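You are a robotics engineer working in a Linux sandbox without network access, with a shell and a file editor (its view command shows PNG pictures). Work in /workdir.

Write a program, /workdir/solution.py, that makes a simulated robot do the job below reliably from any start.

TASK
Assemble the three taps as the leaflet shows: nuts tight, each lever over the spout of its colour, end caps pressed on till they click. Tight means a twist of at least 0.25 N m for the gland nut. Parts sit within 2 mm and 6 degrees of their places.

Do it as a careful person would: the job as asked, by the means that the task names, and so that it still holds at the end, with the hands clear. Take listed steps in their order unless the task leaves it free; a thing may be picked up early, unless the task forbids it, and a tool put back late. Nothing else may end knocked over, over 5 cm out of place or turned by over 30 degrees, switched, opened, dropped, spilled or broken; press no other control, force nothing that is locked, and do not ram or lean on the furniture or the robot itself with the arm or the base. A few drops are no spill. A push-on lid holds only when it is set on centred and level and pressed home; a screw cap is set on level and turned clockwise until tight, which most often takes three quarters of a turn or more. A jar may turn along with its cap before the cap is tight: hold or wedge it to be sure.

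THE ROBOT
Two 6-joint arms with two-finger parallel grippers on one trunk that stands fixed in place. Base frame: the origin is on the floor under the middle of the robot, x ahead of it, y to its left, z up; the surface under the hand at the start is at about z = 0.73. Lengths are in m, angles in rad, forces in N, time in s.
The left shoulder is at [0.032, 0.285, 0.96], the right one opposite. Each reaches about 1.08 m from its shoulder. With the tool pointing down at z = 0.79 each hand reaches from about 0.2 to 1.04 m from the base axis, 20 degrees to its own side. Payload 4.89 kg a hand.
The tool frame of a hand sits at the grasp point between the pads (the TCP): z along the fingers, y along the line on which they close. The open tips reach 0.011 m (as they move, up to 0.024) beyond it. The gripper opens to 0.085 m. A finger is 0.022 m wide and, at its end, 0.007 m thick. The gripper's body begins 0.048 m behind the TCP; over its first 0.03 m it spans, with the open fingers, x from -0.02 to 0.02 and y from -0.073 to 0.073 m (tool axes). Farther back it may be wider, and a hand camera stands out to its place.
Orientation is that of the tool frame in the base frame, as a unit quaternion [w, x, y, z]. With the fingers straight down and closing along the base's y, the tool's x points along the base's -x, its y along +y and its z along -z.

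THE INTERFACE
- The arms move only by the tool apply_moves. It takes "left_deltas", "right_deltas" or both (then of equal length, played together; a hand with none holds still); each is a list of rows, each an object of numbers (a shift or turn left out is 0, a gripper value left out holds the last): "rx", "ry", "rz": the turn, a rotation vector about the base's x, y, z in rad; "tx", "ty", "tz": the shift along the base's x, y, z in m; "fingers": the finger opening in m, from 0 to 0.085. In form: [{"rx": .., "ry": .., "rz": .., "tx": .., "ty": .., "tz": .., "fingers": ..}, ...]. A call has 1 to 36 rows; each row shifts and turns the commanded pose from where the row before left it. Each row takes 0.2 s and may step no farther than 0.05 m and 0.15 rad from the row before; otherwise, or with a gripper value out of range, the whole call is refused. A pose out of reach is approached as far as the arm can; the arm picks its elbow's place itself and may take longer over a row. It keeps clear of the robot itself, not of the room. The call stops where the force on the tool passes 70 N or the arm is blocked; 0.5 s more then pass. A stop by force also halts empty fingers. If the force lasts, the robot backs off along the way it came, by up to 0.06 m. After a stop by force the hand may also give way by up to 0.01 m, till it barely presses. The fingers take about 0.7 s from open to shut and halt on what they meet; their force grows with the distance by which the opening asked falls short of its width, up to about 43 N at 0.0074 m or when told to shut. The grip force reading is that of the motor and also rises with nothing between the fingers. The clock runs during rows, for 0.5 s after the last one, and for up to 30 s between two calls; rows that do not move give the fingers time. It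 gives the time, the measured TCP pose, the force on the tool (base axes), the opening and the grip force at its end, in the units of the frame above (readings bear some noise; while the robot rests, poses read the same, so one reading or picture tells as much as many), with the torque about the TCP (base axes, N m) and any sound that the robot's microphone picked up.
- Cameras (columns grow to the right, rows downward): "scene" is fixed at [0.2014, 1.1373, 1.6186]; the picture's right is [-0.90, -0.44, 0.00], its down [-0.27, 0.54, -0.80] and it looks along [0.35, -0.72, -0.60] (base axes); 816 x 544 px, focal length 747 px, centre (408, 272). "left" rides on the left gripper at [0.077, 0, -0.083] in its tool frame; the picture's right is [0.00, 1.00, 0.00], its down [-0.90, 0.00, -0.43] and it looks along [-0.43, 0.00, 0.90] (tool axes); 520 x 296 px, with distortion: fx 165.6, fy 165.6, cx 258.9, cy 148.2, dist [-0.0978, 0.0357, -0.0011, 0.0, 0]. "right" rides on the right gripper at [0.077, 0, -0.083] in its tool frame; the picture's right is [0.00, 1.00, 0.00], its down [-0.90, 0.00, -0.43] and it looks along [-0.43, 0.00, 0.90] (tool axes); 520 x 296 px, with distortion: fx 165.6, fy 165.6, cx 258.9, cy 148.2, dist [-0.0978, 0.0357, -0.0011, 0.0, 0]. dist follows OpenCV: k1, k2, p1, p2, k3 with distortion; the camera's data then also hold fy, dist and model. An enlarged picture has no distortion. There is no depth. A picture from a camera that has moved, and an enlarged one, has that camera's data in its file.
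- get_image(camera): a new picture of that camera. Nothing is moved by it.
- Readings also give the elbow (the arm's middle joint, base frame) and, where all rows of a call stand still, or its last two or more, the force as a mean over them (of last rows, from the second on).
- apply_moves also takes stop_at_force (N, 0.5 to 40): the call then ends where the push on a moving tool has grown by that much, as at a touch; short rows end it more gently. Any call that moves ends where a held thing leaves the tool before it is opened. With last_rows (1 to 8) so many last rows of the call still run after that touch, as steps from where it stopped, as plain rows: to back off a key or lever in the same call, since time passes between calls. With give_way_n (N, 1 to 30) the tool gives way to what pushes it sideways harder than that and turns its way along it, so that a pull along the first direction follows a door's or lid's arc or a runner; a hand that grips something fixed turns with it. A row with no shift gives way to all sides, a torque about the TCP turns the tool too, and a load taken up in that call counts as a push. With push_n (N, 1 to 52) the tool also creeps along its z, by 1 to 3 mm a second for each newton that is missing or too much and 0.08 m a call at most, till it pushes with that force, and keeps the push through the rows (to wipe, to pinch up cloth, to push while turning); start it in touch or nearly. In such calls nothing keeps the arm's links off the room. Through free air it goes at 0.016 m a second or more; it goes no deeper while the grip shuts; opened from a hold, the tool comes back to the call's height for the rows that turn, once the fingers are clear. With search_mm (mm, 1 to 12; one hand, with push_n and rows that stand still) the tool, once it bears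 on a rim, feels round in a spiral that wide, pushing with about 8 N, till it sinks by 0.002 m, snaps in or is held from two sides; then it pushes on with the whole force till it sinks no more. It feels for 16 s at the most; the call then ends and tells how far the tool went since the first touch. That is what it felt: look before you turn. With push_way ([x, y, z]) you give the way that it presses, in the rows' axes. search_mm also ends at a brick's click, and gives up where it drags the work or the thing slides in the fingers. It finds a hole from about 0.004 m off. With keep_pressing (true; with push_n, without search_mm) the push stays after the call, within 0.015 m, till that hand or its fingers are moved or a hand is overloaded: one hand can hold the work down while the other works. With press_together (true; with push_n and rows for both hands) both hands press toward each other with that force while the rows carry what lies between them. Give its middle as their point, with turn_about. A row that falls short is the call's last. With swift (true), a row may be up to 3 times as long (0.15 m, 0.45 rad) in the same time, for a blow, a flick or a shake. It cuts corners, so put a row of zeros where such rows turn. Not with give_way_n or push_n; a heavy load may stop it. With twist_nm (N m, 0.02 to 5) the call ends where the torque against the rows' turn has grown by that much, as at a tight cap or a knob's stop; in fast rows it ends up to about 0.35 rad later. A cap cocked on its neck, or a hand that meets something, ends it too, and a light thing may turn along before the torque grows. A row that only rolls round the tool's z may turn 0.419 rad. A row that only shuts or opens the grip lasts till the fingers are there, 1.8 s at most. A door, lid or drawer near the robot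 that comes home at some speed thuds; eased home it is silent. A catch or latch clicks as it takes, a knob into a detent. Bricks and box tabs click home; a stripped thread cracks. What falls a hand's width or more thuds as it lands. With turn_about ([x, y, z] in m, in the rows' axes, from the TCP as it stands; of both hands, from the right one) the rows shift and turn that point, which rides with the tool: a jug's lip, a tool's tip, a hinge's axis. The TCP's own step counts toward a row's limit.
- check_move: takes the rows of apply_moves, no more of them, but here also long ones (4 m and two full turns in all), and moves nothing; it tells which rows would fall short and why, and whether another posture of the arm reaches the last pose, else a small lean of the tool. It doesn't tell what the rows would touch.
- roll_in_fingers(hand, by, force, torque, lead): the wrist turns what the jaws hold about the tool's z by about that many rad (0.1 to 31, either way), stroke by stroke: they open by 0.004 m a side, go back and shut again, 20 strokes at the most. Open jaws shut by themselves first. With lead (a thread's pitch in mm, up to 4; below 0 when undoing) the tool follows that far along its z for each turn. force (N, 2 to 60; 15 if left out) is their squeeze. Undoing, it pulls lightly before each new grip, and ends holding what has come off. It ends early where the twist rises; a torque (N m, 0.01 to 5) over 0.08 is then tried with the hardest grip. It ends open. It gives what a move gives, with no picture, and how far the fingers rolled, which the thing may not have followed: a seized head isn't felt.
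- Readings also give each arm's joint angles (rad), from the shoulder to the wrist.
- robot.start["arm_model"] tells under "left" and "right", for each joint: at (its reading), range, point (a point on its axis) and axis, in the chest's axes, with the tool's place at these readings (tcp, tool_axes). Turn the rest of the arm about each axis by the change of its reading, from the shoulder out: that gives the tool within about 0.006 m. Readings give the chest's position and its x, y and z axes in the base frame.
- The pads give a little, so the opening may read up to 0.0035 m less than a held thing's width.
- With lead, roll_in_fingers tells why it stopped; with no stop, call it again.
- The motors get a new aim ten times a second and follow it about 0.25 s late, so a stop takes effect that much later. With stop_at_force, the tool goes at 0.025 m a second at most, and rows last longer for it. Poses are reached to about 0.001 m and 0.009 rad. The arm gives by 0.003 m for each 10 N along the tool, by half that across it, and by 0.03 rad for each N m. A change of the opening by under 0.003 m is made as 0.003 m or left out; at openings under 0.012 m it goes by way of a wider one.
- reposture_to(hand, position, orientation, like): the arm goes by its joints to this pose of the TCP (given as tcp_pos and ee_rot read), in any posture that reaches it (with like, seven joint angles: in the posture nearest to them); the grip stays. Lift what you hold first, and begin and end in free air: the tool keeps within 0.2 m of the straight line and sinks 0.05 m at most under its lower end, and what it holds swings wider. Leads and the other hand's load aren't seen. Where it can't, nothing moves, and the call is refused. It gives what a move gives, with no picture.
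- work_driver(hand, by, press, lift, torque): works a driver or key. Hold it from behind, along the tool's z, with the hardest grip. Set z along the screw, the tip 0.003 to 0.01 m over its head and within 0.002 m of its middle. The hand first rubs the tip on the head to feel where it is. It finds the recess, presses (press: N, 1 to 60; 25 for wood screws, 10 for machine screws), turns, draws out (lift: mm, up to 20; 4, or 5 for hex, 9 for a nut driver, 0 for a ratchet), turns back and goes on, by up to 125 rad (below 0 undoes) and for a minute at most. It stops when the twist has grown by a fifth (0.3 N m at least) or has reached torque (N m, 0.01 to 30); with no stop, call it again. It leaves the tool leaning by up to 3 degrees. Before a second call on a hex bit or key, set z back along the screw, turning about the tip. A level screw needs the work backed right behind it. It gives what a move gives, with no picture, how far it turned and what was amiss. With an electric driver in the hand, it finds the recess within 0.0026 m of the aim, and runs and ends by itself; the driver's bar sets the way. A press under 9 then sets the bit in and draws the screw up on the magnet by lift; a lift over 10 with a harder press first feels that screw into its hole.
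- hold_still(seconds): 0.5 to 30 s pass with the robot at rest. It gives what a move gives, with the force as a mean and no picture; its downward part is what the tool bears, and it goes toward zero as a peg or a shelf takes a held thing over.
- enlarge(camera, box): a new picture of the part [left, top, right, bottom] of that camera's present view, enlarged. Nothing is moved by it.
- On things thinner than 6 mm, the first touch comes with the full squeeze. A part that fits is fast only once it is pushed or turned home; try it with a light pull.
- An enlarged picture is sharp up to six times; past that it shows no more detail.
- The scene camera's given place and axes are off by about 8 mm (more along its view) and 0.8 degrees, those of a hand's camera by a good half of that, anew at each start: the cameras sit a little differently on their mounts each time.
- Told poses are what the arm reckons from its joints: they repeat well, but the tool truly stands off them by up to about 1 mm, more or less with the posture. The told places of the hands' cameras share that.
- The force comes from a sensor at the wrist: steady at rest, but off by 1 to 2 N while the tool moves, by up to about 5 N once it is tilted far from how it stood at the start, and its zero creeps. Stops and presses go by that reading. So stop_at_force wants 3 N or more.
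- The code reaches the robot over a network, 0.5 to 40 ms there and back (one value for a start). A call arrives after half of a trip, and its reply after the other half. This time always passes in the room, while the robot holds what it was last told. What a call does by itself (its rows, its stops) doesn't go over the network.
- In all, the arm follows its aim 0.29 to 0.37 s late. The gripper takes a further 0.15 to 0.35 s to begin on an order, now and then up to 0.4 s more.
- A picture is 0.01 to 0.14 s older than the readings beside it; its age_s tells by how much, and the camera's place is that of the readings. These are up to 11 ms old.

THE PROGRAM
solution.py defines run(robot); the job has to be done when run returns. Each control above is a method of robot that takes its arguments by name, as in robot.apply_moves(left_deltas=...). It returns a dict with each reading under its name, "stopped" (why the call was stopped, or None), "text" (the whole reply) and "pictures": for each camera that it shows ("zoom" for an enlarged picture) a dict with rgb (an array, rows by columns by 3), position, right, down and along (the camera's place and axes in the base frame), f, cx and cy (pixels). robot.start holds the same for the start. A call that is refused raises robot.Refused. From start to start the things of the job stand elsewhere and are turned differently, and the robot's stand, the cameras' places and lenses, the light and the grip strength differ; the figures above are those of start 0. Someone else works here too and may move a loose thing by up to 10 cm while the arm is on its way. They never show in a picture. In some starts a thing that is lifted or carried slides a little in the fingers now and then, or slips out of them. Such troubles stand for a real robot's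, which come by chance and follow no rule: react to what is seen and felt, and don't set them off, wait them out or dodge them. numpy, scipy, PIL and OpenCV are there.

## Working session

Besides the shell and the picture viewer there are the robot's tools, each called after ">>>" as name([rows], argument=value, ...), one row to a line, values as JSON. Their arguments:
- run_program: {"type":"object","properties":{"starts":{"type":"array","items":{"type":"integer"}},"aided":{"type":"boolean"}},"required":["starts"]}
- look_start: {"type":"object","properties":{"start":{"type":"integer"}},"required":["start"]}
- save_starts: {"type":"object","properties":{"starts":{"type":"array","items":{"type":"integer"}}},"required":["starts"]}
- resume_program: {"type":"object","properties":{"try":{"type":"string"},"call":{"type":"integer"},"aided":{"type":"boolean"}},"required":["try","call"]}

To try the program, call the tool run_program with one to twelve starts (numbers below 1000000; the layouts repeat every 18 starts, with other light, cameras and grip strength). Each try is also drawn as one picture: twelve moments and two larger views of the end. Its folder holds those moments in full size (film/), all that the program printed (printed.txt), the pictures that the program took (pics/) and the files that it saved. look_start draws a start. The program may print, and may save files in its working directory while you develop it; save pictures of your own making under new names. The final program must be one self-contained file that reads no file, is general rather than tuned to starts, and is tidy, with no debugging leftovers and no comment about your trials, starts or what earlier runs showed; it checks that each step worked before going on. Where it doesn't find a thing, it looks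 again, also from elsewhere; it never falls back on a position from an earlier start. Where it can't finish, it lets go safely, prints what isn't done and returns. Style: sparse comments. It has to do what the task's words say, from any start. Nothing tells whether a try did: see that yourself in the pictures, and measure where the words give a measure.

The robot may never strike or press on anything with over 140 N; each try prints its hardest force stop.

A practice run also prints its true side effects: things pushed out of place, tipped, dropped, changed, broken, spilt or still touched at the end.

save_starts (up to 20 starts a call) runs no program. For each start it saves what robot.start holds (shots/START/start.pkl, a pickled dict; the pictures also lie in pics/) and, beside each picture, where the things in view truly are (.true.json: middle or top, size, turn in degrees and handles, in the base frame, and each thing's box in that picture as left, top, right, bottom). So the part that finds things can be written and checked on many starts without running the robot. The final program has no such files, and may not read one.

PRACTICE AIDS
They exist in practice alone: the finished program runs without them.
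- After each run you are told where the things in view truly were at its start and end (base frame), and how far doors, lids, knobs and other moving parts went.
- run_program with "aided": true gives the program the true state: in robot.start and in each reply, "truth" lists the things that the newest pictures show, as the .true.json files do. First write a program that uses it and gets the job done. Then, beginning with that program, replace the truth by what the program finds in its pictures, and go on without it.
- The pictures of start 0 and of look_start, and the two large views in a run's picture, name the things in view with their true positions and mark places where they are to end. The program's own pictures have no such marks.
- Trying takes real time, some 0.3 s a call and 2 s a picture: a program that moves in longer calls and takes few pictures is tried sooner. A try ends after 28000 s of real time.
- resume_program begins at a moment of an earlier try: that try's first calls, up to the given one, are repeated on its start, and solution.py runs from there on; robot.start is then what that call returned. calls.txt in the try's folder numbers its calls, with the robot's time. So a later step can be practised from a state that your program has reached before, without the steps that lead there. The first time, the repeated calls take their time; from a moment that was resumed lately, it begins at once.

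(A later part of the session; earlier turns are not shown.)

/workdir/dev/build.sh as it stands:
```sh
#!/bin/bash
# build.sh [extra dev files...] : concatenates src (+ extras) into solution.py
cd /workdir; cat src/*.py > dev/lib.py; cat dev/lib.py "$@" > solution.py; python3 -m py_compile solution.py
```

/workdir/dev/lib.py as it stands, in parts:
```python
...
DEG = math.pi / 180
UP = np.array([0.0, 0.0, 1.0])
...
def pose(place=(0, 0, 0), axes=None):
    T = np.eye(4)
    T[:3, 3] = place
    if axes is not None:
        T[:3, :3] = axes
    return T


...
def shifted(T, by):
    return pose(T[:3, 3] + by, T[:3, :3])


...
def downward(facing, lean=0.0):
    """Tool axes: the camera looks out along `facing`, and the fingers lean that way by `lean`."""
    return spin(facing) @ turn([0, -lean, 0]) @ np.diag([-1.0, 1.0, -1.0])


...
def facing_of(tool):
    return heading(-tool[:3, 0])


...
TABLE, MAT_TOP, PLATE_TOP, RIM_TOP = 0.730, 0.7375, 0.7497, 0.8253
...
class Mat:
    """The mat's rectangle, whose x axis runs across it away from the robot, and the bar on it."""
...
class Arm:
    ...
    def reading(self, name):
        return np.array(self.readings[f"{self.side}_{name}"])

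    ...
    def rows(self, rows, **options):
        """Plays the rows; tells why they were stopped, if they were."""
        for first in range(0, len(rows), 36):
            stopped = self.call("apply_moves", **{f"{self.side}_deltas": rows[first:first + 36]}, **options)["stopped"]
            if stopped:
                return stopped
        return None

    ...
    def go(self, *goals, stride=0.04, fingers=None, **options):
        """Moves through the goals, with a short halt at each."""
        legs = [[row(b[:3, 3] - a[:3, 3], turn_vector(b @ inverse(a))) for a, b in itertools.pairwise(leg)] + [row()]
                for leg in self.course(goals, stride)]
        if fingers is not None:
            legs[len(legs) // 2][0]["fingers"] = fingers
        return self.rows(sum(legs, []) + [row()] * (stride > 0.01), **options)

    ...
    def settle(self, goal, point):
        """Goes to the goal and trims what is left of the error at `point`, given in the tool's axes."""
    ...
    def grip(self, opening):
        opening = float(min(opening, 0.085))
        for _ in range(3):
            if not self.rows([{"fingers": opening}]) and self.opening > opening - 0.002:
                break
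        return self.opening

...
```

>>> resume_program(try="033_start284", call=465, aided=true)

```text
start 284: the program ran to its end; ended at 1517 s after 223 calls; force stops 0; side effects: none; picture: runs/035_start284/film.png
truly, at the start (base frame, m): tap bar middle [0.779, 0.196, 0.782], turned -89.0 degrees; tap cartridge middle [0.699, 0.388, 0.774], turned 170.0 degrees; sealing ring middle [0.872, 0.348, 0.742], turned 7.0 degrees; chrome collar middle [0.901, 0.208, 0.743], turned 11.0 degrees; white lever middle [0.758, -0.099, 0.745], turned -89.0 degrees; tap cartridge middle [0.893, 0.418, 0.774], turned 86.0 degrees; sealing ring middle [0.82, 0.48, 0.742], turned -151.0 degrees; chrome collar middle [0.94, -0.147, 0.743], turned 82.0 degrees; orange lever middle [0.718, -0.215, 0.745], turned 157.0 degrees; tap cartridge middle [0.928, 0.514, 0.774], turned 149.0 degrees; sealing ring middle [0.73, 0.472, 0.742], turned -37.0 degrees; chrome collar middle [0.801, -0.199, 0.743], turned -122.0 degrees; blue lever middle [0.757, -0.02, 0.745], turned -89.0 degrees; gland nut middle [0.682, 0.195, 0.748], turned 3.0 degrees; end cap middle [0.672, -0.004, 0.743], turned -103.0 degrees; gland nut middle [0.618, 0.66, 0.747], turned 99.0 degrees
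truly, at the end (base frame, m): tap bar middle [0.778, 0.196, 0.782], turned -89.0 degrees; tap cartridge middle [0.793, 0.291, 0.836], turned 86.0 degrees; chrome collar middle [0.792, 0.291, 0.843], turned 41.0 degrees; white lever middle [0.773, 0.292, 0.857], turned -93.0 degrees; tap cartridge middle [0.793, 0.196, 0.836], turned 86.0 degrees; chrome collar middle [0.793, 0.101, 0.843], turned 140.0 degrees; orange lever middle [0.774, 0.197, 0.857], turned -93.0 degrees; tap cartridge middle [0.794, 0.101, 0.836], turned 87.0 degrees; chrome collar middle [0.793, 0.196, 0.843], turned -95.0 degrees; blue lever middle [0.775, 0.102, 0.857], turned -93.0 degrees; gland nut middle [0.793, 0.196, 0.828], turned -37.0 degrees; end cap middle [0.793, 0.291, 0.87], turned -55.0 degrees; gland nut middle [0.794, 0.101, 0.828], turned -74.0 degrees; end cap middle [0.793, 0.196, 0.87], turned -74.0 degrees; gland nut middle [0.793, 0.291, 0.828], turned 1.0 degrees; end cap middle [0.794, 0.101, 0.87], turned -83.0 degrees
```

```bash
cd /workdir && grep -E "TRUTH|believed|MOUNT|seated|TROUBLE" runs/035_start284/trace.txt | cut -c1-260
```

```text
  1218 MOUNT lever 0  real 883 cpu 32
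  1262   TRUTH before sink facing 0.2 [('tap cartr', 0.291, 86.0), ('white lev', 0.291, -90.0), ('tap cartr', 0.196, 86.0), ('tap cartr', 0.101, 87.0)]
  1262   believed yaw -89.5 tap -89.3
  1266   TRUTH before let go facing 0.2 [('tap cartr', 0.291, 86.0), ('white lev', 0.291, -90.0), ('tap cartr', 0.196, 86.0), ('tap cartr', 0.101, 87.0)]
  1269   TRUTH after let go facing 0.2 [('tap cartr', 0.291, 86.0), ('white lev', 0.292, -92.0), ('tap cartr', 0.196, 86.0), ('tap cartr', 0.101, 87.0)]
  1269   seated 1 off [-0.1  0.2  1.3] rot [ 1.3 -0.  -2.4] s1.02 through 0.03
  1269 MOUNT lever 1  real 921 cpu 34
  1302   TRUTH before let go facing 41.6 [('tap cartr', 0.291, 86.0), ('white lev', 0.292, -92.0), ('tap cartr', 0.196, 86.0), ('tap cartr', 0.101, 87.0)]
  1305   TRUTH after let go facing 41.6 [('tap cartr', 0.291, 86.0), ('white lev', 0.292, -92.0), ('tap cartr', 0.196, 86.0), ('tap cartr', 0.101, 87.0)]
  1345   TRUTH before sink facing 0.3 [('tap cartr', 0.291, 86.0), ('white lev', 0.292, -92.0), ('tap cartr', 0.196, 86.0), ('orange le', 0.196, -90.0), ('tap cartr', 0.101, 87.0)]
  1345   believed yaw -89.6 tap -89.3
  1349   TRUTH before let go facing 0.4 [('tap cartr', 0.291, 86.0), ('white lev', 0.292, -92.0), ('tap cartr', 0.196, 86.0), ('orange le', 0.196, -90.0), ('tap cartr', 0.101, 87.0)]
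  1353   TRUTH after let go facing 0.3 [('tap cartr', 0.291, 86.0), ('white lev', 0.292, -93.0), ('tap cartr', 0.196, 86.0), ('orange le', 0.196, -91.0), ('tap cartr', 0.101, 87.0)]
  1353   seated 1 off [-0.2  0.3  0.6] rot [ 0.8 -0.  -1.2] s1.01 through 0.06
  1353 MOUNT lever 2  real 987 cpu 40
  1380   TRUTH before sink facing 0.1 [('tap cartr', 0.291, 86.0), ('white lev', 0.292, -93.0), ('tap cartr', 0.196, 86.0), ('orange le', 0.196, -91.0), ('tap cartr', 0.101, 87.0), ('blue leve', 0.101, -90.0)]
  1380   believed yaw -89.7 tap -89.3
  1384   TRUTH before let go facing 0.2 [('tap cartr', 0.291, 86.0), ('white lev', 0.292, -93.0), ('tap cartr', 0.196, 86.0), ('orange le', 0.196, -91.0), ('tap cartr', 0.101, 87.0), ('blue leve', 0.101, -90.0)]
  1388   TRUTH after let go facing 0.2 [('tap cartr', 0.291, 86.0), ('white lev', 0.292, -93.0), ('tap cartr', 0.196, 86.0), ('orange le', 0.196, -92.0), ('tap cartr', 0.101, 87.0), ('blue leve', 0.101, -93.0)]
  1388   seated 1 off [0.8 0.5 0.7] rot [ 1.2  0.4 -3.3] s0.92 through 0.04
  1388 MOUNT end cap 0  real 1019 cpu 42
  1410   TRUTH before sink facing 0.6 [('tap cartr', 0.291, 86.0), ('white lev', 0.292, -93.0), ('tap cartr', 0.196, 86.0), ('orange le', 0.196, -92.0), ('tap cartr', 0.101, 87.0), ('blue leve', 0.101, -93.0)]
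  1410   believed yaw 0.6 tap -89.3
  1414   TRUTH before press facing 0.6 [('tap cartr', 0.291, 86.0), ('white lev', 0.292, -94.0), ('tap cartr', 0.196, 86.0), ('orange le', 0.197, -92.0), ('tap cartr', 0.101, 87.0), ('blue leve', 0.101, -93.0)]
  1416   TRUTH before let go facing 0.5 [('tap cartr', 0.291, 86.0), ('white lev', 0.292, -94.0), ('tap cartr', 0.196, 86.0), ('orange le', 0.197, -93.0), ('tap cartr', 0.101, 87.0), ('blue leve', 0.101, -93.0)]
  1419   TRUTH after let go facing 0.5 [('tap cartr', 0.291, 86.0), ('white lev', 0.292, -93.0), ('tap cartr', 0.196, 86.0), ('orange le', 0.197, -93.0), ('tap cartr', 0.101, 87.0), ('blue leve', 0.101, -93.0)]
  1419   TRUTH after press facing 0.5 [('tap cartr', 0.291, 86.0), ('white lev', 0.292, -93.0), ('tap cartr', 0.196, 86.0), ('orange le', 0.197, -93.0), ('tap cartr', 0.101, 87.0), ('blue leve', 0.101, -93.0)]
  1419   TRUTH before let go facing 0.5 [('tap cartr', 0.291, 86.0), ('white lev', 0.292, -93.0), ('tap cartr', 0.196, 86.0), ('orange le', 0.197, -93.0), ('tap cartr', 0.101, 87.0), ('blue leve', 0.101, -93.0)]
  1422   TRUTH after let go facing 0.5 [('tap cartr', 0.291, 86.0), ('white lev', 0.292, -93.0), ('tap cartr', 0.196, 86.0), ('orange le', 0.197, -93.0), ('tap cartr', 0.101, 87.0), ('blue leve', 0.101, -93.0)]
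  1422   seated 1 off [-0.1  0.1  0.7] rot [-0.6 -0.   0. ] s0.87 through -0.03
  1422 MOUNT end cap 1  real 1059 cpu 44
  1448   TRUTH before sink facing -29.7 [('tap cartr', 0.291, 86.0), ('white lev', 0.292, -93.0), ('tap cartr', 0.196, 86.0), ('orange le', 0.197, -93.0), ('tap cartr', 0.101, 87.0), ('blue leve', 0.101, -93.0)]
  1448   believed yaw -29.7 tap -89.3
  1452   TRUTH before press facing -29.5 [('tap cartr', 0.291, 86.0), ('white lev', 0.292, -93.0), ('tap cartr', 0.196, 86.0), ('orange le', 0.197, -93.0), ('tap cartr', 0.101, 87.0), ('blue leve', 0.101, -93.0)]
  1454   TRUTH before let go facing -29.5 [('tap cartr', 0.291, 86.0), ('white lev', 0.292, -93.0), ('tap cartr', 0.196, 86.0), ('orange le', 0.197, -93.0), ('tap cartr', 0.101, 87.0), ('blue leve', 0.101, -93.0)]
  1458   TRUTH after let go facing -29.5 [('tap cartr', 0.291, 86.0), ('white lev', 0.292, -93.0), ('tap cartr', 0.196, 86.0), ('orange le', 0.197, -93.0), ('tap cartr', 0.101, 87.0), ('blue leve', 0.101, -93.0)]
  1458   TRUTH after press facing -29.5 [('tap cartr', 0.291, 86.0), ('white lev', 0.292, -93.0), ('tap cartr', 0.196, 86.0), ('orange le', 0.197, -93.0), ('tap cartr', 0.101, 87.0), ('blue leve', 0.101, -93.0)]
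  1458   TRUTH before let go facing -29.5 [('tap cartr', 0.291, 86.0), ('white lev', 0.292, -93.0), ('tap cartr', 0.196, 86.0), ('orange le', 0.197, -93.0), ('tap cartr', 0.101, 87.0), ('blue leve', 0.101, -93.0)]
  1460   TRUTH after let go facing -29.5 [('tap cartr', 0.291, 86.0), ('white lev', 0.292, -93.0), ('tap cartr', 0.196, 86.0), ('orange le', 0.197, -93.0), ('tap cartr', 0.101, 87.0), ('blue leve', 0.101, -93.0)]
  1460   seated 1 off [-0.3  0.1  0.1] rot [-0.4  0.2  0. ] s0.86 through 0.04
  1460 MOUNT end cap 2  real 1102 cpu 46
  1485   TRUTH before sink facing -29.0 [('tap cartr', 0.291, 86.0), ('white lev', 0.292, -93.0), ('tap cartr', 0.196, 86.0), ('orange le', 0.197, -93.0), ('tap cartr', 0.101, 87.0), ('blue leve', 0.101, -93.0)]
  1485   believed yaw -29.0 tap -89.3
  1490   TRUTH before press facing -28.9 [('tap cartr', 0.291, 86.0), ('white lev', 0.292, -93.0), ('tap cartr', 0.196, 86.0), ('orange le', 0.197, -93.0), ('tap cartr', 0.101, 87.0), ('blue leve', 0.101, -93.0)]
  1492   TRUTH before let go facing -28.9 [('tap cartr', 0.291, 86.0), ('white lev', 0.292, -93.0), ('tap cartr', 0.196, 86.0), ('orange le', 0.197, -93.0), ('tap cartr', 0.101, 87.0), ('blue leve', 0.101, -93.0)]
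  1495   TRUTH after let go facing -28.9 [('tap cartr', 0.291, 86.0), ('white lev', 0.292, -93.0), ('tap cartr', 0.196, 86.0), ('orange le', 0.197, -93.0), ('tap cartr', 0.101, 87.0), ('blue leve', 0.102, -93.0)]
  1508   TRUTH after press facing -28.9 [('tap cartr', 0.291, 86.0), ('white lev', 0.292, -93.0), ('tap cartr', 0.196, 86.0), ('orange le', 0.197, -93.0), ('tap cartr', 0.101, 87.0), ('blue leve', 0.102, -93.0)]
  1508   TRUTH before let go facing -28.9 [('tap cartr', 0.291, 86.0), ('white lev', 0.292, -93.0), ('tap cartr', 0.196, 86.0), ('orange le', 0.197, -93.0), ('tap cartr', 0.101, 87.0), ('blue leve', 0.102, -93.0)]
  1511   TRUTH after let go facing -28.9 [('tap cartr', 0.291, 86.0), ('white lev', 0.292, -93.0), ('tap cartr', 0.196, 86.0), ('orange le', 0.197, -93.0), ('tap cartr', 0.101, 87.0), ('blue leve', 0.102, -93.0)]
  1511   seated 1 off [-0.2  0.7  0.4] rot [-0.4  0.2 -0. ] s0.85 through 0.00
```

```bash
cd /workdir && grep -n -A26 "MOUNT gland nut 0" runs/033_start284/trace.txt | cut -c1-330; grep -n roll runs/033_start284/calls.txt; grep "colours" runs/033_start284/trace.txt
```

```text
128:   430 MOUNT gland nut 0  real 833 cpu 107
129-   436   measured gland nut [546.1 340.4 740.1] tilt0 yaw-0 s1.07 w0.34 sh1.00 [0.88, 0.84] moved 0.6 
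130-   436   pick left facing -15 pitch 0 open 56 cost 0.01
131-   441     {'stop_at_force': 5} tcp [546.1 340.6 754.7] F [-0.4  0.   0. ] o 56.0 g 0 
132-   443     {'fingers': 0.0} tcp [546.  340.6 754.7] F [0.6 0.2 0.2] o 42.8 g 22 
133-   444     {'stop_at_force': 12} z 742.3 F [-0.6 -0.3 -1.1] o 42.8 g 21 
134-   446   held [-0.6  1.5 25.1] d [-0.6  1.5  0.6] tilt 0.9 score 0.78
135-   449   low [659.7 317.5 800.7] short 134
136-   453   tap True off [-0.2  0.4  0. ] rot [0.  0.  0.4] score 0.67
137-   453   held [-0.8  1.5 25.4] d [-0.2 -0.   0.3] tilt 0.8 score 0.68
138-   461     {'stop_at_force': 5.0} foot [ 0.1 -0.1 -3.6] F [-0.3  0.   0.8] o 42.3 g 21 ['stopped in row 20 (left hand): touch']
139-   463     {'push_n': 8} foot [ 0.1 -0.1 -3.6] F [-1.4  0.6  6.8] o 42.3 g 22 
140-   532     {'by': 25, 'force': 25, 'torque': 0.4, 'lead': 2} tcp [792.3 291.1 844. ] F [-0.4  0.4  0.7] o 64.0 g 0 ['fingers rolled: 18.326', 'strokes: 7']
141-   582     {'by': 25, 'force': 25, 'torque': 0.4, 'lead': 2} tcp [791.5 290.7 843.9] F [0.2 0.3 0.4] o 62.4 g 0 ['fingers rolled: 6.301', 'strokes: 5', 'stopped: the twist at the wrist rose to the torque asked for']
142-   595     {'by': 25, 'force': 25, 'torque': 0.4, 'lead': 2} tcp [791.4 290.6 844. ] F [0.  0.3 0.1] o 62.0 g 0 ['fingers rolled: 0.0', 'strokes: 2', 'stopped: the twist at the wrist rose to the torque asked for']
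143-   596     {'fingers': 0.062} tcp [791.4 290.6 844. ] F [0.  0.2 0.1] o 62.0 g 0 
144-   598   seated 1 off [ 0.2 -0.6 -0.7] rot [ 0.6  0.2 -0. ] s1.04 through 0.14
145-   598 MOUNT gland nut 1  real 994 cpu 108
146-   603   measured gland nut [681.4 195.9 747.1] tilt0 yaw0 s1.00 w0.27 sh2.05 [0.79, 0.81] moved 0.3 
147-   603   pick left facing -15 pitch 0 open 56 cost 0.01
148-   608     {'stop_at_force': 5} tcp [681.7 195.7 761.3] F [-0.1  0.3 -0.1] o 56.0 g 0 
149-   610     {'fingers': 0.0} tcp [681.5 195.6 761.5] F [0.  0.5 0.8] o 42.8 g 22 
150-   611     {'stop_at_force': 12} z 748.5 F [ 0.1 -0.1 -0.9] o 42.8 g 22 
151-   613   held [-0.5  1.6 24.4] d [-0.6  1.6  0.1] tilt 1.0 score 0.75
152-   613   low [681.3 195.7 808. ] short 111
153-   616     move z 915.8 F [-0.2  0.3 -0.3] o 13.6 g 2 ['heard: thud', 'stopped in row 10 (left hand): the held thing left the tool; the commanded pose is now the measured one']
154-   616 TROUBLE Trouble('the left arm was stopped: stopped in row 10 (left hand): the held thing left the tool; the commanded pose is now the measured one') 
271:271 532.2 s roll_in_fingers
272:272 582.2 s roll_in_fingers
273:273 595.1 s roll_in_fingers
323:323 738.6 s roll_in_fingers
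324:324 781.6 s roll_in_fingers
325:325 794.8 s roll_in_fingers
348:348 904.5 s roll_in_fingers
349:349 956.2 s roll_in_fingers
350:350 969.7 s roll_in_fingers
    88 colours ['white', 'orange', 'blue'] [ -3.   38.4 -30.3] [-6.4 -5.7 -5.5] taps [792.2 292.3 824.9 793.3 197.2 825.  794.4 102.3 825.1]
```

```bash
cd /workdir && cat > /tmp/exp.py <<'EOF'

def run(robot):
    np.set_printoptions(precision=3, suppress=True, linewidth=200)
    mat = Mat(np.array([[0, 0], [1, 1], [0, 1.]])); mat.T = pose([0.75, 0.2, MAT_TOP]); mat.half = np.array([0.25, 0.5])
    robot.start['pictures']['left'] = robot.get_image(camera='left')['pictures']['left']
    arm = Arm(robot, dict(robot.start), 'left', mat)
    def rep(tag):
        print(tag, 'facing %.2f' % (facing_of(arm.tool)/DEG), 'M', arm.reading('moment'), 'F', arm.reading('wrist_force'), 'o %.1f' % (arm.opening*1000))
    def truth(tag):
        r = robot.get_image(camera='left'); t = r.get('truth') or []
        if isinstance(t, dict): t = t['things']
        print('   TRUTH', tag, [(x['name'], x['centre'], x['yaw']) for x in t if x['centre'][2] > 0.8 and abs(x['centre'][1]-0.291) < 0.02])
    truth('t0')
    p = np.array([0.7922, 0.2915, 0.8745])
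    arm.go(shifted(arm.tool, 0.05*UP))
    arm.go(pose(p + 0.02*UP, downward(-4*DEG)), fingers=0.02)
    arm.grip(0.02)
    arm.settle(pose(p, downward(-4*DEG)), 0.02*UP); rep('at')
    truth('t1')
    arm.grip(0); rep('gripped'); truth('t2')
    for k in range(12):
        arm.rows([{'rz': 1*DEG}, {}, {}]); rep('ccw %d' % (k+1))
        if k % 2: truth('')
        if abs(arm.reading('moment')[2]) > 0.35: break
    arm.grip(0.02); rep('open'); truth('open')
    arm.go(pose(p, downward(0)), fingers=0.06); arm.grip(0.06)
    arm.go(pose([*p[:2], 0.844], downward(0))); truth('round nut')
    arm.grip(0); rep('nut')
    for k in range(14):
        arm.rows([{'rz': -1*DEG}, {}, {}]); rep('cw %d' % (k+1))
        if k % 2: truth('')
        if abs(arm.reading('moment')[2]) > 0.45: break
    arm.grip(0.06); truth('end')
    arm.go(shifted(arm.tool, 0.07*UP))
EOF
dev/build.sh /tmp/exp.py
```

```text
(no output)
```

>>> resume_program(try="033_start284", call=273, aided=true)

```text
start 284: the program ran to its end; ended at 644 s after 58 calls; force stops 0; side effects: none; picture: runs/036_start284/film.png
truly, at the start (base frame, m): tap bar middle [0.779, 0.196, 0.782], turned -89.0 degrees; tap cartridge middle [0.699, 0.388, 0.774], turned 170.0 degrees; sealing ring middle [0.872, 0.348, 0.742], turned 7.0 degrees; chrome collar middle [0.901, 0.208, 0.743], turned 11.0 degrees; white lever middle [0.758, -0.099, 0.745], turned -89.0 degrees; tap cartridge middle [0.893, 0.418, 0.774], turned 86.0 degrees; sealing ring middle [0.82, 0.48, 0.742], turned -151.0 degrees; chrome collar middle [0.94, -0.147, 0.743], turned 82.0 degrees; orange lever middle [0.718, -0.215, 0.745], turned 157.0 degrees; tap cartridge middle [0.928, 0.514, 0.774], turned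 149.0 degrees; sealing ring middle [0.73, 0.472, 0.742], turned -37.0 degrees; chrome collar middle [0.801, -0.199, 0.743], turned -122.0 degrees; blue lever middle [0.757, -0.02, 0.745], turned -89.0 degrees; gland nut middle [0.682, 0.195, 0.748], turned 3.0 degrees; end cap middle [0.672, -0.004, 0.743], turned -103.0 degrees; gland nut middle [0.618, 0.66, 0.747], turned 99.0 degrees
truly, at the end (base frame, m): tap bar middle [0.779, 0.196, 0.782], turned -89.0 degrees; tap cartridge middle [0.793, 0.291, 0.836], turned 91.0 degrees; sealing ring middle [0.795, 0.101, 0.83], turned -24.0 degrees; chrome collar middle [0.901, 0.208, 0.743], turned 11.0 degrees; white lever middle [0.758, -0.099, 0.745], turned -89.0 degrees; tap cartridge middle [0.793, 0.196, 0.836], turned 89.0 degrees; sealing ring middle [0.793, 0.196, 0.83], turned 164.0 degrees; chrome collar middle [0.94, -0.147, 0.743], turned 82.0 degrees; orange lever middle [0.718, -0.215, 0.745], turned 157.0 degrees; tap cartridge middle [0.794, 0.101, 0.836], turned 92.0 degrees; chrome collar middle [0.801, -0.199, 0.743], turned -122.0 degrees; blue lever middle [0.757, -0.02, 0.745], turned -89.0 degrees; gland nut middle [0.682, 0.195, 0.748], turned 3.0 degrees; end cap middle [0.672, -0.004, 0.743], turned -103.0 degrees; gland nut middle [0.618, 0.66, 0.747], turned 99.0 degrees; end cap middle [0.652, -0.101, 0.743], turned -89.0 degrees
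-0.04 -0.09] F [ 0.1 -0.3  0. ] o 8.4
   TRUTH  [('tap cartridge', [0.793, 0.291, 0.836], 92.0), ('sealing ring', [0.793, 0.291, 0.83], -58.0)]
ccw 11 facing 6.88 M [-0.02 -0.02 -0.09] F [0.1 0.2 0. ] o 8.4
ccw 12 facing 7.80 M [-0.02  0.02 -0.09] F [ 0.5  0.1 -0.2] o 8.4
   TRUTH  [('tap cartridge', [0.793, 0.291, 0.836], 95.0), ('sealing ring', [0.793, 0.291, 0.83], -56.0)]
open facing 7.80 M [ 0.   -0.06 -0.02] F [ 0.   0.  -0.2] o 20.4
   TRUTH open [('tap cartridge', [0.793, 0.291, 0.836], 95.0), ('sealing ring', [0.793, 0.291, 0.83], -56.0)]
   TRUTH round nut [('tap cartridge', [0.793, 0.291, 0.836], 95.0), ('sealing ring', [0.793, 0.291, 0.83], -56.0)]
nut facing -0.11 M [-0.19  0.03  0.1 ] F [-0.1  1.4  0.7] o 42.3
cw 1 facing -0.69 M [-0.26  0.02  0.24] F [0.  1.  0.3] o 42.3
cw 2 facing -1.60 M [-0.19 -0.08  0.19] F [-0.6 -0.9  0.3] o 42.3
   TRUTH  [('tap cartridge', [0.793, 0.291, 0.836], 94.0), ('sealing ring', [0.793, 0.291, 0.83], -57.0)]
cw 3 facing -2.64 M [-0.11  0.    0.29] F [-0.6  1.2  0.9] o 42.3
cw 4 facing -3.90 M [-0.07 -0.01  0.28] F [-0.2  1.1  0.8] o 42.3
   TRUTH  [('tap cartridge', [0.793, 0.291, 0.836], 94.0), ('sealing ring', [0.793, 0.291, 0.83], -58.0)]
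cw 5 facing -4.59 M [ 0.25 -0.15  0.13] F [-0.4 -1.1  0.3] o 42.3
cw 6 facing -5.84 M [-0.17  0.1   0.23] F [ 0.5 -1.   0.7] o 42.8
   TRUTH  [('tap cartridge', [0.793, 0.291, 0.836], 93.0), ('sealing ring', [0.793, 0.291, 0.83], -60.0)]
cw 7 facing -6.54 M [-0.03  0.02  0.27] F [0.  0.3 0.8] o 42.8
cw 8 facing -7.68 M [-0.12 -0.01  0.25] F [-0.1  0.   0.9] o 42.8
   TRUTH  [('tap cartridge', [0.793, 0.291, 0.836], 93.0), ('sealing ring', [0.793, 0.291, 0.83], -61.0)]
cw 9 facing -8.60 M [-0.18 -0.07  0.23] F [-1.1 -1.   0.8] o 42.8
cw 10 facing -9.76 M [-0.14  0.03  0.27] F [0.  0.1 0.3] o 42.8
   TRUTH  [('tap cartridge', [0.793, 0.291, 0.836], 92.0), ('sealing ring', [0.793, 0.291, 0.83], -62.0)]
cw 11 facing -10.44 M [-0.21 -0.06  0.21] F [-1.   0.   0.7] o 42.8
cw 12 facing -11.71 M [-0.22  0.07  0.26] F [0.8 0.8 0.3] o 42.8
   TRUTH  [('tap cartridge', [0.793, 0.291, 0.836], 92.0), ('sealing ring', [0.793, 0.291, 0.83], -63.0)]
cw 13 facing -12.74 M [-0.38  0.13  0.2 ] F [1.  1.1 0.3] o 42.8
cw 14 facing -13.55 M [ 0.18 -0.05  0.22] F [0.1 0.2 0.2] o 42.8
   TRUTH  [('tap cartridge', [0.793, 0.291, 0.836], 91.0), ('sealing ring', [0.793, 0.291, 0.83], -64.0)]
   TRUTH end [('tap cartridge', [0.793, 0.291, 0.836], 91.0), ('sealing ring', [0.793, 0.291, 0.83], -64.0)]
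```

```bash
cd /workdir && head -24 runs/036_start284/printed.txt
```

```text
   TRUTH t0 [('tap cartridge', [0.793, 0.291, 0.836], 86.0), ('sealing ring', [0.793, 0.291, 0.83], -61.0)]
at facing -4.13 M [ 0.07 -0.01  0.01] F [ 0.2 -0.5  0.1] o 20.8
   TRUTH t1 [('tap cartridge', [0.793, 0.291, 0.836], 86.0), ('sealing ring', [0.793, 0.291, 0.83], -61.0)]
gripped facing -4.01 M [0.03 0.01 0.  ] F [0.6 0.3 0.6] o 8.0
   TRUTH t2 [('tap cartridge', [0.793, 0.291, 0.836], 86.0), ('sealing ring', [0.793, 0.291, 0.83], -61.0)]
ccw 1 facing -2.98 M [ 0.02  0.   -0.05] F [ 0.2 -0.1  0. ] o 8.0
ccw 2 facing -2.06 M [ 0.02 -0.1  -0.07] F [-0.4 -0.1  0.2] o 8.0
   TRUTH  [('tap cartridge', [0.793, 0.291, 0.836], 87.0), ('sealing ring', [0.793, 0.291, 0.83], -61.0)]
ccw 3 facing -1.26 M [ 0.06 -0.09 -0.08] F [-0.4 -0.4  0.1] o 8.0
ccw 4 facing -0.34 M [-0.03 -0.03 -0.09] F [0.  0.3 0.1] o 8.4
   TRUTH  [('tap cartridge', [0.793, 0.291, 0.836], 87.0), ('sealing ring', [0.793, 0.291, 0.83], -61.0)]
ccw 5 facing 0.80 M [ 0.04 -0.07 -0.08] F [-0.2 -0.2  0. ] o 8.4
ccw 6 facing 1.72 M [ 0.04  0.01 -0.08] F [ 0.3 -0.2  0.1] o 8.4
   TRUTH  [('tap cartridge', [0.793, 0.291, 0.836], 89.0), ('sealing ring', [0.793, 0.291, 0.83], -60.0)]
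ccw 7 facing 2.75 M [-0.01 -0.01 -0.09] F [0.3 0.1 0. ] o 8.4
ccw 8 facing 3.67 M [ 0.   -0.05 -0.07] F [ 0.  -0.1  0.2] o 8.4
   TRUTH  [('tap cartridge', [0.793, 0.291, 0.836], 90.0), ('sealing ring', [0.793, 0.291, 0.83], -59.0)]
ccw 9 facing 4.93 M [-0.05 -0.05 -0.08] F [-0.1  0.3  0. ] o 8.4
ccw 10 facing 5.85 M [ 0.04 -0.04 -0.09] F [ 0.1 -0.3  0. ] o 8.4
   TRUTH  [('tap cartridge', [0.793, 0.291, 0.836], 92.0), ('sealing ring', [0.793, 0.291, 0.83], -58.0)]
ccw 11 facing 6.88 M [-0.02 -0.02 -0.09] F [0.1 0.2 0. ] o 8.4
ccw 12 facing 7.80 M [-0.02  0.02 -0.09] F [ 0.5  0.1 -0.2] o 8.4
   TRUTH  [('tap cartridge', [0.793, 0.291, 0.836], 95.0), ('sealing ring', [0.793, 0.291, 0.83], -56.0)]
open facing 7.80 M [ 0.   -0.06 -0.02] F [ 0.   0.  -0.2] o 20.4
```

```bash
cd /workdir && cat > /tmp/exp.py <<'EOF'

UNTWIST = False
def run(robot):
    np.set_printoptions(precision=2, suppress=True, linewidth=200)
    mat = Mat(np.array([[0, 0], [1, 1], [0, 1.]])); mat.T = pose([0.75, 0.2, MAT_TOP]); mat.half = np.array([0.25, 0.5])
    robot.start['pictures']['left'] = robot.get_image(camera='left')['pictures']['left']
    arm = Arm(robot, dict(robot.start), 'left', mat)
    out = open('exp.txt', 'w')
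    def truth():
        r = robot.get_image(camera='left'); t = r.get('truth') or []
        if isinstance(t, dict): t = t['things']
        return [(x['name'][-4:], x['yaw']) for x in t if x['centre'][2] > 0.8 and abs(x['centre'][1]-0.196) < 0.02]
    def rep(tag, t=True):
        print(tag, 'facing %.1f' % (facing_of(arm.tool)/DEG), 'M', arm.reading('moment'), 'o %.1f g %.0f' % (arm.opening*1000, arm.reading('gripper_force')), truth() if t else '', file=out, flush=True)
    rep('t0')
    p = np.array([0.7931, 0.1963, 0.8745])
    if UNTWIST:
        arm.go(shifted(arm.tool, 0.05*UP))
        arm.go(pose(p + 0.02*UP, downward(-4*DEG)), fingers=0.02)
        arm.grip(0.02)
        arm.settle(pose(p, downward(-4*DEG)), 0.02*UP); rep('at')
        arm.grip(0); rep('gripped')
        arm.rows([{'rz': 1*DEG}]*9 + [{}, {}]); rep('turned')
        arm.grip(0.02); rep('open')
        arm.go(pose(p, downward(0)), fingers=0.06); arm.grip(0.06)
    arm.go(pose([*p[:2], 0.844], downward(0))); rep('round nut')
    arm.grip(0); rep('nut')
    for k in range(24):
        arm.rows([{'rz': -(1 if k < 12 else 3)*DEG}, {}, {}]); rep('cw %d' % (k+1), k % 2)
        if abs(arm.reading('moment')[2]) > 0.55: break
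    arm.grip(0.06); rep('end')
    arm.go(shifted(arm.tool, 0.07*UP))
EOF
dev/build.sh /tmp/exp.py
```

```text
(no output)
```

>>> resume_program(try="033_start284", call=325, aided=true)

```text
start 284: the program ran to its end; ended at 715 s after 45 calls; force stops 0; side effects: none; picture: runs/037_start284/film.png
truly, at the start (base frame, m): tap bar middle [0.779, 0.196, 0.782], turned -89.0 degrees; tap cartridge middle [0.699, 0.388, 0.774], turned 170.0 degrees; sealing ring middle [0.872, 0.348, 0.742], turned 7.0 degrees; chrome collar middle [0.901, 0.208, 0.743], turned 11.0 degrees; white lever middle [0.758, -0.099, 0.745], turned -89.0 degrees; tap cartridge middle [0.893, 0.418, 0.774], turned 86.0 degrees; sealing ring middle [0.82, 0.48, 0.742], turned -151.0 degrees; chrome collar middle [0.94, -0.147, 0.743], turned 82.0 degrees; orange lever middle [0.718, -0.215, 0.745], turned 157.0 degrees; tap cartridge middle [0.928, 0.514, 0.774], turned 149.0 degrees; sealing ring middle [0.73, 0.472, 0.742], turned -37.0 degrees; chrome collar middle [0.801, -0.199, 0.743], turned -122.0 degrees; blue lever middle [0.757, -0.02, 0.745], turned -89.0 degrees; gland nut middle [0.682, 0.195, 0.748], turned 3.0 degrees; end cap middle [0.672, -0.004, 0.743], turned -103.0 degrees; gland nut middle [0.618, 0.66, 0.747], turned 99.0 degrees
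truly, at the end (base frame, m): tap bar middle [0.773, 0.196, 0.782], turned -89.0 degrees; tap cartridge middle [0.787, 0.292, 0.836], turned 86.0 degrees; sealing ring middle [0.789, 0.102, 0.83], turned -22.0 degrees; chrome collar middle [0.9, 0.208, 0.743], turned 11.0 degrees; white lever middle [0.757, -0.099, 0.745], turned -89.0 degrees; tap cartridge middle [0.788, 0.197, 0.836], turned 90.0 degrees; sealing ring middle [0.788, 0.197, 0.83], turned -68.0 degrees; chrome collar middle [0.94, -0.147, 0.743], turned 82.0 degrees; orange lever middle [0.717, -0.215, 0.745], turned 157.0 degrees; tap cartridge middle [0.789, 0.102, 0.836], turned 92.0 degrees; sealing ring middle [0.787, 0.292, 0.83], turned -61.0 degrees; chrome collar middle [0.8, -0.199, 0.743], turned -122.0 degrees; blue lever middle [0.756, -0.019, 0.745], turned -89.0 degrees; gland nut middle [0.651, 0.263, 0.75], turned -157.0 degrees; end cap middle [0.671, -0.004, 0.743], turned -103.0 degrees; gland nut middle [0.617, 0.66, 0.747], turned 99.0 degrees
```

```bash
cd /workdir && cat runs/037_start284/exp.txt; sed -i 's/^UNTWIST = False/UNTWIST = True/' /tmp/exp.py; dev/build.sh /tmp/exp.py
```

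```text
t0 facing -36.3 M [ 0.04  0.02 -0.02] o 0.0 g 18 [('idge', 89.0), ('ring', 163.0), (' nut', -8.0)]
round nut facing 0.5 M [ 0.02 -0.56 -0.1 ] o 0.0 g 12 [('idge', 89.0), ('ring', 163.0), (' nut', -10.0)]
nut facing 0.5 M [ 0.02 -0.57 -0.11] o 0.0 g 13 [('idge', 89.0), ('ring', 163.0), (' nut', -10.0)]
cw 1 facing -0.2 M [ 0.14 -0.52 -0.03] o 0.0 g 12 
cw 2 facing -1.4 M [ 0.16 -0.56 -0.02] o 0.0 g 13 [('idge', 89.0), ('ring', 163.0), (' nut', -10.0)]
cw 3 facing -2.3 M [ 0.15 -0.49 -0.01] o 0.0 g 12 
cw 4 facing -3.6 M [ 0.14 -0.52  0.01] o 0.0 g 18 [('idge', 89.0), ('ring', 163.0), (' nut', -9.0)]
cw 5 facing -4.1 M [ 0.09 -0.5  -0.01] o 0.0 g 18 
cw 6 facing -5.2 M [ 0.1  -0.42  0.02] o 0.0 g 17 [('idge', 89.0), ('ring', 163.0), (' nut', -9.0)]
cw 7 facing -6.3 M [ 0.04 -0.44  0.04] o 0.0 g 18 
cw 8 facing -7.5 M [ 0.04 -0.53  0.07] o 0.0 g 18 [('idge', 89.0), ('ring', 163.0), (' nut', -10.0)]
cw 9 facing -7.9 M [ 0.03 -0.54  0.05] o 0.0 g 18 
cw 10 facing -9.2 M [ 0.09 -0.54  0.04] o 0.0 g 18 [('idge', 89.0), ('ring', 163.0), (' nut', -10.0)]
cw 11 facing -10.3 M [-0.09 -0.58  0.09] o 0.0 g 18 
cw 12 facing -11.1 M [ 0.08 -0.55  0.05] o 0.0 g 18 [('idge', 89.0), ('ring', 163.0), (' nut', -10.0)]
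cw 13 facing -14.3 M [-0.02 -0.55  0.06] o 0.0 g 18 
cw 14 facing -17.0 M [ 0.09 -0.48  0.09] o 0.0 g 18 [('idge', 89.0), ('ring', 163.0), (' nut', -10.0)]
cw 15 facing -20.2 M [-0.17 -0.5   0.09] o 0.0 g 18 
cw 16 facing -23.1 M [-0.16 -0.56  0.09] o 0.0 g 18 [('idge', 89.0), ('ring', 163.0), (' nut', -10.0)]
cw 17 facing -26.1 M [-0.07 -0.49  0.1 ] o 0.0 g 18 
cw 18 facing -29.1 M [-0.21 -0.46  0.06] o 0.0 g 18 [('idge', 89.0), ('ring', 163.0), (' nut', -9.0)]
cw 19 facing -32.4 M [-0.19 -0.53  0.07] o 0.0 g 18 
cw 20 facing -35.3 M [-0.21 -0.52  0.09] o 0.0 g 18 [('idge', 89.0), ('ring', 163.0), (' nut', -9.0)]
cw 21 facing -38.4 M [-0.26 -0.55  0.08] o 0.0 g 17 
cw 22 facing -41.5 M [-0.1  -0.5   0.09] o 0.0 g 18 [('idge', 89.0), ('ring', 163.0), (' nut', -9.0)]
cw 23 facing -44.1 M [-0.2  -0.33  0.14] o 0.0 g 18 
cw 24 facing -47.4 M [-0.07 -0.1   0.14] o 0.0 g 18 [('idge', 89.0), ('ring', 163.0), (' nut', 0.0)]
end facing -46.8 M [ 0.02 -0.3   0.17] o 60.8 g 0 [('idge', 90.0), ('ring', 133.0), (' nut', -46.0)]
```

>>> resume_program(try="033_start284", call=325, aided=true)

```text
start 284: the program ran to its end; ended at 728 s after 59 calls; force stops 0; side effects: none; picture: runs/038_start284/film.png
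truly, at the start (base frame, m): tap bar middle [0.779, 0.196, 0.782], turned -89.0 degrees; tap cartridge middle [0.699, 0.388, 0.774], turned 170.0 degrees; sealing ring middle [0.872, 0.348, 0.742], turned 7.0 degrees; chrome collar middle [0.901, 0.208, 0.743], turned 11.0 degrees; white lever middle [0.758, -0.099, 0.745], turned -89.0 degrees; tap cartridge middle [0.893, 0.418, 0.774], turned 86.0 degrees; sealing ring middle [0.82, 0.48, 0.742], turned -151.0 degrees; chrome collar middle [0.94, -0.147, 0.743], turned 82.0 degrees; orange lever middle [0.718, -0.215, 0.745], turned 157.0 degrees; tap cartridge middle [0.928, 0.514, 0.774], turned 149.0 degrees; sealing ring middle [0.73, 0.472, 0.742], turned -37.0 degrees; chrome collar middle [0.801, -0.199, 0.743], turned -122.0 degrees; blue lever middle [0.757, -0.02, 0.745], turned -89.0 degrees; gland nut middle [0.682, 0.195, 0.748], turned 3.0 degrees; end cap middle [0.672, -0.004, 0.743], turned -103.0 degrees; gland nut middle [0.618, 0.66, 0.747], turned 99.0 degrees
truly, at the end (base frame, m): tap bar middle [0.777, 0.196, 0.782], turned -89.0 degrees; tap cartridge middle [0.791, 0.291, 0.836], turned 86.0 degrees; sealing ring middle [0.793, 0.101, 0.83], turned -24.0 degrees; chrome collar middle [0.901, 0.208, 0.743], turned 11.0 degrees; white lever middle [0.758, -0.099, 0.745], turned -89.0 degrees; tap cartridge middle [0.792, 0.196, 0.836], turned 95.0 degrees; chrome collar middle [0.94, -0.147, 0.743], turned 82.0 degrees; orange lever middle [0.718, -0.215, 0.745], turned 157.0 degrees; tap cartridge middle [0.793, 0.101, 0.836], turned 92.0 degrees; chrome collar middle [0.801, -0.199, 0.743], turned -122.0 degrees; blue lever middle [0.757, -0.02, 0.745], turned -89.0 degrees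; gland nut middle [0.792, 0.196, 0.832], turned -56.0 degrees; end cap middle [0.672, -0.004, 0.743], turned -103.0 degrees; gland nut middle [0.618, 0.66, 0.747], turned 99.0 degrees; end cap middle [0.652, -0.101, 0.743], turned -89.0 degrees; gland nut middle [0.791, 0.291, 0.828], turned 1.0 degrees
```

```bash
cd /workdir && cat runs/038_start284/exp.txt
```

```text
t0 facing -36.3 M [ 0.04  0.02 -0.02] o 0.0 g 18 [('idge', 89.0), (' nut', -8.0)]
at facing -4.0 M [ 0.07 -0.03 -0.03] o 20.0 g 0 [('idge', 89.0), (' nut', -8.0)]
gripped facing -4.0 M [-0.01  0.01  0.  ] o 8.0 g 22 [('idge', 86.0), (' nut', -8.0)]
turned facing 4.8 M [ 0.03  0.09 -0.06] o 8.0 g 22 [('idge', 95.0), (' nut', -8.0)]
open facing 5.3 M [-0.01  0.06 -0.03] o 20.4 g 0 [('idge', 95.0), (' nut', -8.0)]
round nut facing -0.0 M [-0.06 -0.01  0.  ] o 60.4 g 0 [('idge', 95.0), (' nut', -8.0)]
nut facing -0.0 M [ 0.02 -0.06  0.  ] o 42.8 g 22 [('idge', 95.0), (' nut', -8.0)]
cw 1 facing -1.0 M [0.03 0.03 0.03] o 42.8 g 22 
cw 2 facing -1.9 M [ 0.05 -0.05  0.02] o 42.8 g 21 [('idge', 95.0), (' nut', -10.0)]
cw 3 facing -2.9 M [ 0.02 -0.03  0.03] o 42.8 g 22 
cw 4 facing -3.8 M [0.05 0.   0.03] o 42.8 g 22 [('idge', 95.0), (' nut', -12.0)]
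cw 5 facing -5.0 M [0.07 0.   0.04] o 42.8 g 22 
cw 6 facing -6.1 M [ 0.1  -0.03  0.04] o 42.8 g 22 [('idge', 95.0), (' nut', -14.0)]
cw 7 facing -7.1 M [ 0.11 -0.04  0.05] o 42.3 g 22 
cw 8 facing -8.0 M [ 0.03 -0.05  0.05] o 42.8 g 21 [('idge', 95.0), (' nut', -16.0)]
cw 9 facing -8.9 M [-0.03 -0.05  0.04] o 42.8 g 21 
cw 10 facing -9.9 M [ 0.02 -0.02  0.03] o 42.8 g 22 [('idge', 95.0), (' nut', -18.0)]
cw 11 facing -10.9 M [ 0.03 -0.06  0.05] o 42.8 g 22 
cw 12 facing -11.9 M [ 0.1  -0.04  0.05] o 42.3 g 22 [('idge', 95.0), (' nut', -20.0)]
cw 13 facing -15.2 M [0.08 0.   0.03] o 42.3 g 22 
cw 14 facing -18.1 M [ 0.05 -0.04  0.03] o 42.3 g 22 [('idge', 95.0), (' nut', -26.0)]
cw 15 facing -21.0 M [-0.04  0.04  0.04] o 42.3 g 22 
cw 16 facing -24.2 M [0.02 0.06 0.03] o 42.3 g 22 [('idge', 95.0), (' nut', -32.0)]
cw 17 facing -27.2 M [ 0.02 -0.02  0.04] o 42.3 g 22 
cw 18 facing -30.0 M [ 0.06 -0.05  0.02] o 42.3 g 21 [('idge', 95.0), (' nut', -37.0)]
cw 19 facing -33.0 M [-0.02 -0.08  0.06] o 42.3 g 22 
cw 20 facing -36.3 M [-0.05 -0.05  0.04] o 42.3 g 21 [('idge', 95.0), (' nut', -44.0)]
cw 21 facing -39.0 M [ 0.02 -0.04  0.03] o 42.3 g 21 
cw 22 facing -42.2 M [0.   0.01 0.03] o 42.3 g 22 [('idge', 95.0), (' nut', -50.0)]
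cw 23 facing -45.0 M [0.02 0.   0.04] o 42.3 g 21 
cw 24 facing -48.1 M [ 0.04 -0.07  0.04] o 42.3 g 22 [('idge', 95.0), (' nut', -56.0)]
end facing -48.1 M [-0.02 -0.07 -0.02] o 60.0 g 0 [('idge', 95.0), (' nut', -56.0)]
```

```bash
cd /workdir && sed -n '268,330p' runs/037_start284/calls.txt | paste - - - ; echo; sed -n '268,330p' runs/033_start284/calls.txt | paste - - -; sed -n 154,200p runs/033_start284/trace.txt | cut -c1-200
```

```text
268 456.8 s apply_moves	269 461.4 s apply_moves	270 463.0 s apply_moves
271 532.2 s roll_in_fingers	272 582.2 s roll_in_fingers	273 595.1 s roll_in_fingers
274 595.9 s apply_moves	275 597.8 s apply_moves	276 597.8 s enlarge
277 601.8 s apply_moves	278 601.8 s enlarge	279 603.2 s apply_moves
280 603.3 s enlarge	281 604.9 s apply_moves	282 608.0 s apply_moves
283 609.8 s apply_moves	284 611.2 s apply_moves	285 612.9 s apply_moves
286 612.9 s enlarge	287 617.2 s apply_moves	288 618.8 s hold_still
289 620.0 s apply_moves	290 621.6 s apply_moves	291 623.5 s apply_moves
292 623.5 s enlarge	293 625.0 s apply_moves	294 625.0 s enlarge
295 627.1 s apply_moves	296 627.1 s enlarge	297 629.2 s apply_moves
298 629.3 s enlarge	299 630.9 s apply_moves	300 631.0 s enlarge
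301 632.8 s apply_moves	302 632.9 s enlarge	303 644.2 s apply_moves
304 644.3 s enlarge	305 645.7 s apply_moves	306 645.8 s enlarge
307 647.5 s apply_moves	308 649.3 s apply_moves	309 650.7 s apply_moves
310 652.0 s apply_moves	311 653.4 s apply_moves	312 653.5 s enlarge
313 657.7 s apply_moves	314 657.7 s enlarge	315 657.8 s enlarge
316 659.3 s apply_moves	317 660.6 s apply_moves	318 661.6 s apply_moves
319 662.6 s apply_moves	320 667.9 s apply_moves	321 669.5 s apply_moves
322 671.1 s apply_moves	323 673.3 s roll_in_fingers	324 675.4 s roll_in_fingers
325 677.6 s roll_in_fingers	326 677.6 s get_image	327 677.7 s get_image
328 679.7 s apply_moves	329 679.8 s get_image	330 680.6 s apply_moves

268 456.8 s apply_moves	269 461.4 s apply_moves	270 463.0 s apply_moves
271 532.2 s roll_in_fingers	272 582.2 s roll_in_fingers	273 595.1 s roll_in_fingers
274 595.9 s apply_moves	275 597.8 s apply_moves	276 597.8 s enlarge
277 601.8 s apply_moves	278 601.8 s enlarge	279 603.2 s apply_moves
280 603.3 s enlarge	281 604.9 s apply_moves	282 608.0 s apply_moves
283 609.8 s apply_moves	284 611.2 s apply_moves	285 612.9 s apply_moves
286 612.9 s enlarge	287 615.9 s apply_moves	288 617.4 s hold_still
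289 619.0 s apply_moves	290 620.7 s apply_moves	291 622.5 s apply_moves
292 622.5 s enlarge	293 624.0 s apply_moves	294 624.0 s enlarge
295 626.1 s apply_moves	296 626.2 s enlarge	297 628.0 s apply_moves
298 628.1 s enlarge	299 629.7 s apply_moves	300 629.8 s enlarge
301 631.6 s apply_moves	302 631.7 s enlarge	303 643.0 s apply_moves
304 643.1 s enlarge	305 644.6 s apply_moves	306 644.7 s enlarge
307 646.4 s apply_moves	308 649.4 s apply_moves	309 651.5 s apply_moves
310 652.9 s apply_moves	311 654.5 s apply_moves	312 654.6 s enlarge
313 658.8 s apply_moves	314 658.8 s enlarge	315 658.9 s enlarge
316 660.4 s apply_moves	317 661.7 s apply_moves	318 662.7 s apply_moves
319 663.8 s apply_moves	320 668.1 s apply_moves	321 669.7 s apply_moves
322 671.3 s apply_moves	323 738.6 s roll_in_fingers	324 781.6 s roll_in_fingers
325 794.8 s roll_in_fingers	326 795.6 s apply_moves	327 797.5 s apply_moves
328 797.5 s enlarge	329 804.4 s apply_moves	330 804.4 s enlarge
   616 TROUBLE Trouble('the left arm was stopped: stopped in row 10 (left hand): the held thing left the tool; the commanded pose is now the measured one') 
   617     {'seconds': 1} z 915.4 F [ 0.   0.2 -0.1] o 0.0 g 17 
   619     {'fingers': 0.056} z 915.4 F [-0.7  0.4 -0.1] o 56.4 g 0 
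   621   unloaded [737.5 196.4 939.9]
   624   seated FAIL 2 off [-2.6  3.2 -0.5] rot [-1.4 -1.2 -0. ] s0.29 through -9.00
   624 SEARCH [737.5 196.4 939.9] 0
   632 parts: 11 mat [757.9 197. ] [348.  916.2] leaflet [-200.  270.]
   632      gland nut [687.7 197.7 746.4] tilt0 yaw180 s1.09 w0.35 sh1.85
   632      gland nut [617.  661.2 745.5] tilt16 yaw0 s0.98 w0.37 sh0.43
   632      collar [900.2 209.7 742.6] tilt0 yaw0 s0.98 w-0.17 sh3.07
   632      collar [ 802.7 -198.   742.8] tilt0 yaw-0 s0.97 w-0.09 sh0.94
   632      collar [ 941.2 -145.3  742.8] tilt24 yaw-0 s0.89 w-0.09 sh1.46
   632      lever [ 718.3 -213.2  743.3] tilt1 yaw157 s1.13 w0.28 sh2.15
   632      lever [756.2 -18.3 743.7] tilt0 yaw-89 s1.11 w-0.45 sh1.63
   632      lever [758.7 -98.3 744. ] tilt1 yaw-89 s1.07 w-0.03 sh2.05
   632      end cap [ 666.2 -221.8  742.8] tilt0 yaw0 s0.88 w-0.06 sh1.66
   632      end cap [652.7 -98.5 742.8] tilt0 yaw0 s0.81 w-0.04 sh1.24
   632      end cap [671.7  -3.1 742.6] tilt0 yaw0 s0.81 w-0.03 sh1.16
   632 MOUNT gland nut 1  real 1029 cpu 119
   645   measured gland nut [687.4 197.5 747.6] tilt0 yaw180 s1.02 w0.25 sh1.78 [0.81, 0.82] moved 0.4 
   645   pick left facing -15 pitch 0 open 56 cost 0.01
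   649     {'stop_at_force': 5} tcp [687.8 197.4 762.2] F [0.7 0.4 0.4] o 56.4 g 0 
   652     {'fingers': 0.0} tcp [687.7 197.4 761.5] F [-0.6  0.3  0.4] o 42.8 g 22 
   653     {'stop_at_force': 12} z 750.2 F [ 0.  -0.1 -0.4] o 42.8 g 22 
   654   held [-0.6  1.6 24.2] d [-0.7  1.6  0.4] tilt 1.0 score 0.73
   654   low [687.4 197.3 808.6] short 105
   659   tap True off [-0.2 -0.3  0. ] rot [-0. -0.  0.] score 0.63
   659   held [-0.9  1.6 24.5] d [-0.3  0.   0.3] tilt 1.3 score 0.65
   668     {'stop_at_force': 5.0} foot [ 0.1 -0.1 -0.6] F [ 0.9 -0.6  0.1] o 42.8 g 21 ['stopped in row 19 (left hand): touch']
   670     {'push_n': 8} foot [ 1.2  0.4 -4.2] F [0.3 1.3 8.4] o 42.8 g 22 
   671     {'push_n': 8} foot [ 1.2  0.4 -4.2] F [1.  1.4 6.8] o 42.8 g 22 
   739     {'by': 25, 'force': 25, 'torque': 0.4, 'lead': 2} tcp [794.1 196.1 843.5] F [ 0.1 -0.4 -0.2] o 64.0 g 0 ['fingers rolled: 17.977', 'strokes: 7']
   782     {'by': 25, 'force': 25, 'torque': 0.4, 'lead': 2} tcp [793.6 196.2 843.8] F [0.2 0.3 0.6] o 64.3 g 0 ['fingers rolled: 5.69', 'strokes: 4', 'stopped: the twist at the wrist rose to the torq
   795     {'by': 25, 'force': 25, 'torque': 0.4, 'lead': 2} tcp [793.4 196.3 843.9] F [0.3 0.1 0.2] o 62.4 g 0 ['fingers rolled: 0.0', 'strokes: 2', 'stopped: the twist at the wrist rose to the torqu
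   796     {'fingers': 0.0624} tcp [793.4 196.3 843.9] F [0.  0.  0.2] o 62.4 g 0 
   798   seated 1 off [-0.1  0.1 -0.4] rot [ 0.2 -0.3  0. ] s0.96 through 0.07
   798 MOUNT gland nut 2  real 1200 cpu 121
   806   measured gland nut [617.2 661.2 745.3] tilt18 yaw0 s0.99 w0.37 sh0.67 [0.82, 0.77] moved 0.4 
   806   pick left facing 90 pitch 0 open 56 cost 0.12
   811     {'stop_at_force': 5} tcp [616.8 665.7 759.9] F [-0.3  1.2  0.4] o 56.4 g 0 
   813     {'fingers': 0.0} tcp [616.9 665.9 760.2] F [-0.7  0.9  2.5] o 42.8 g 22 
   814     {'stop_at_force': 12} z 746.9 F [-0.1  1.  -0.8] o 42.8 g 22 
   816   held [ 1.2  1.4 26. ] d [1.4 1.4 0.5] tilt 0.0 score 0.75
   821   low [712.  373.2 803.7] short 285
   826   tap True off [-0.4  0.   0. ] rot [ 0.   0.  -0.2] score 0.70
   826   held [ 1.3  1.4 25.9] d [ 0.1  0.  -0.1] tilt 0.2 score 0.71
   835     {'stop_at_force': 5.0} foot [ 1.1  0.1 -3.9] F [-0.6  0.7  1.6] o 42.8 g 21 ['stopped in row 20 (left hand): touch']
```

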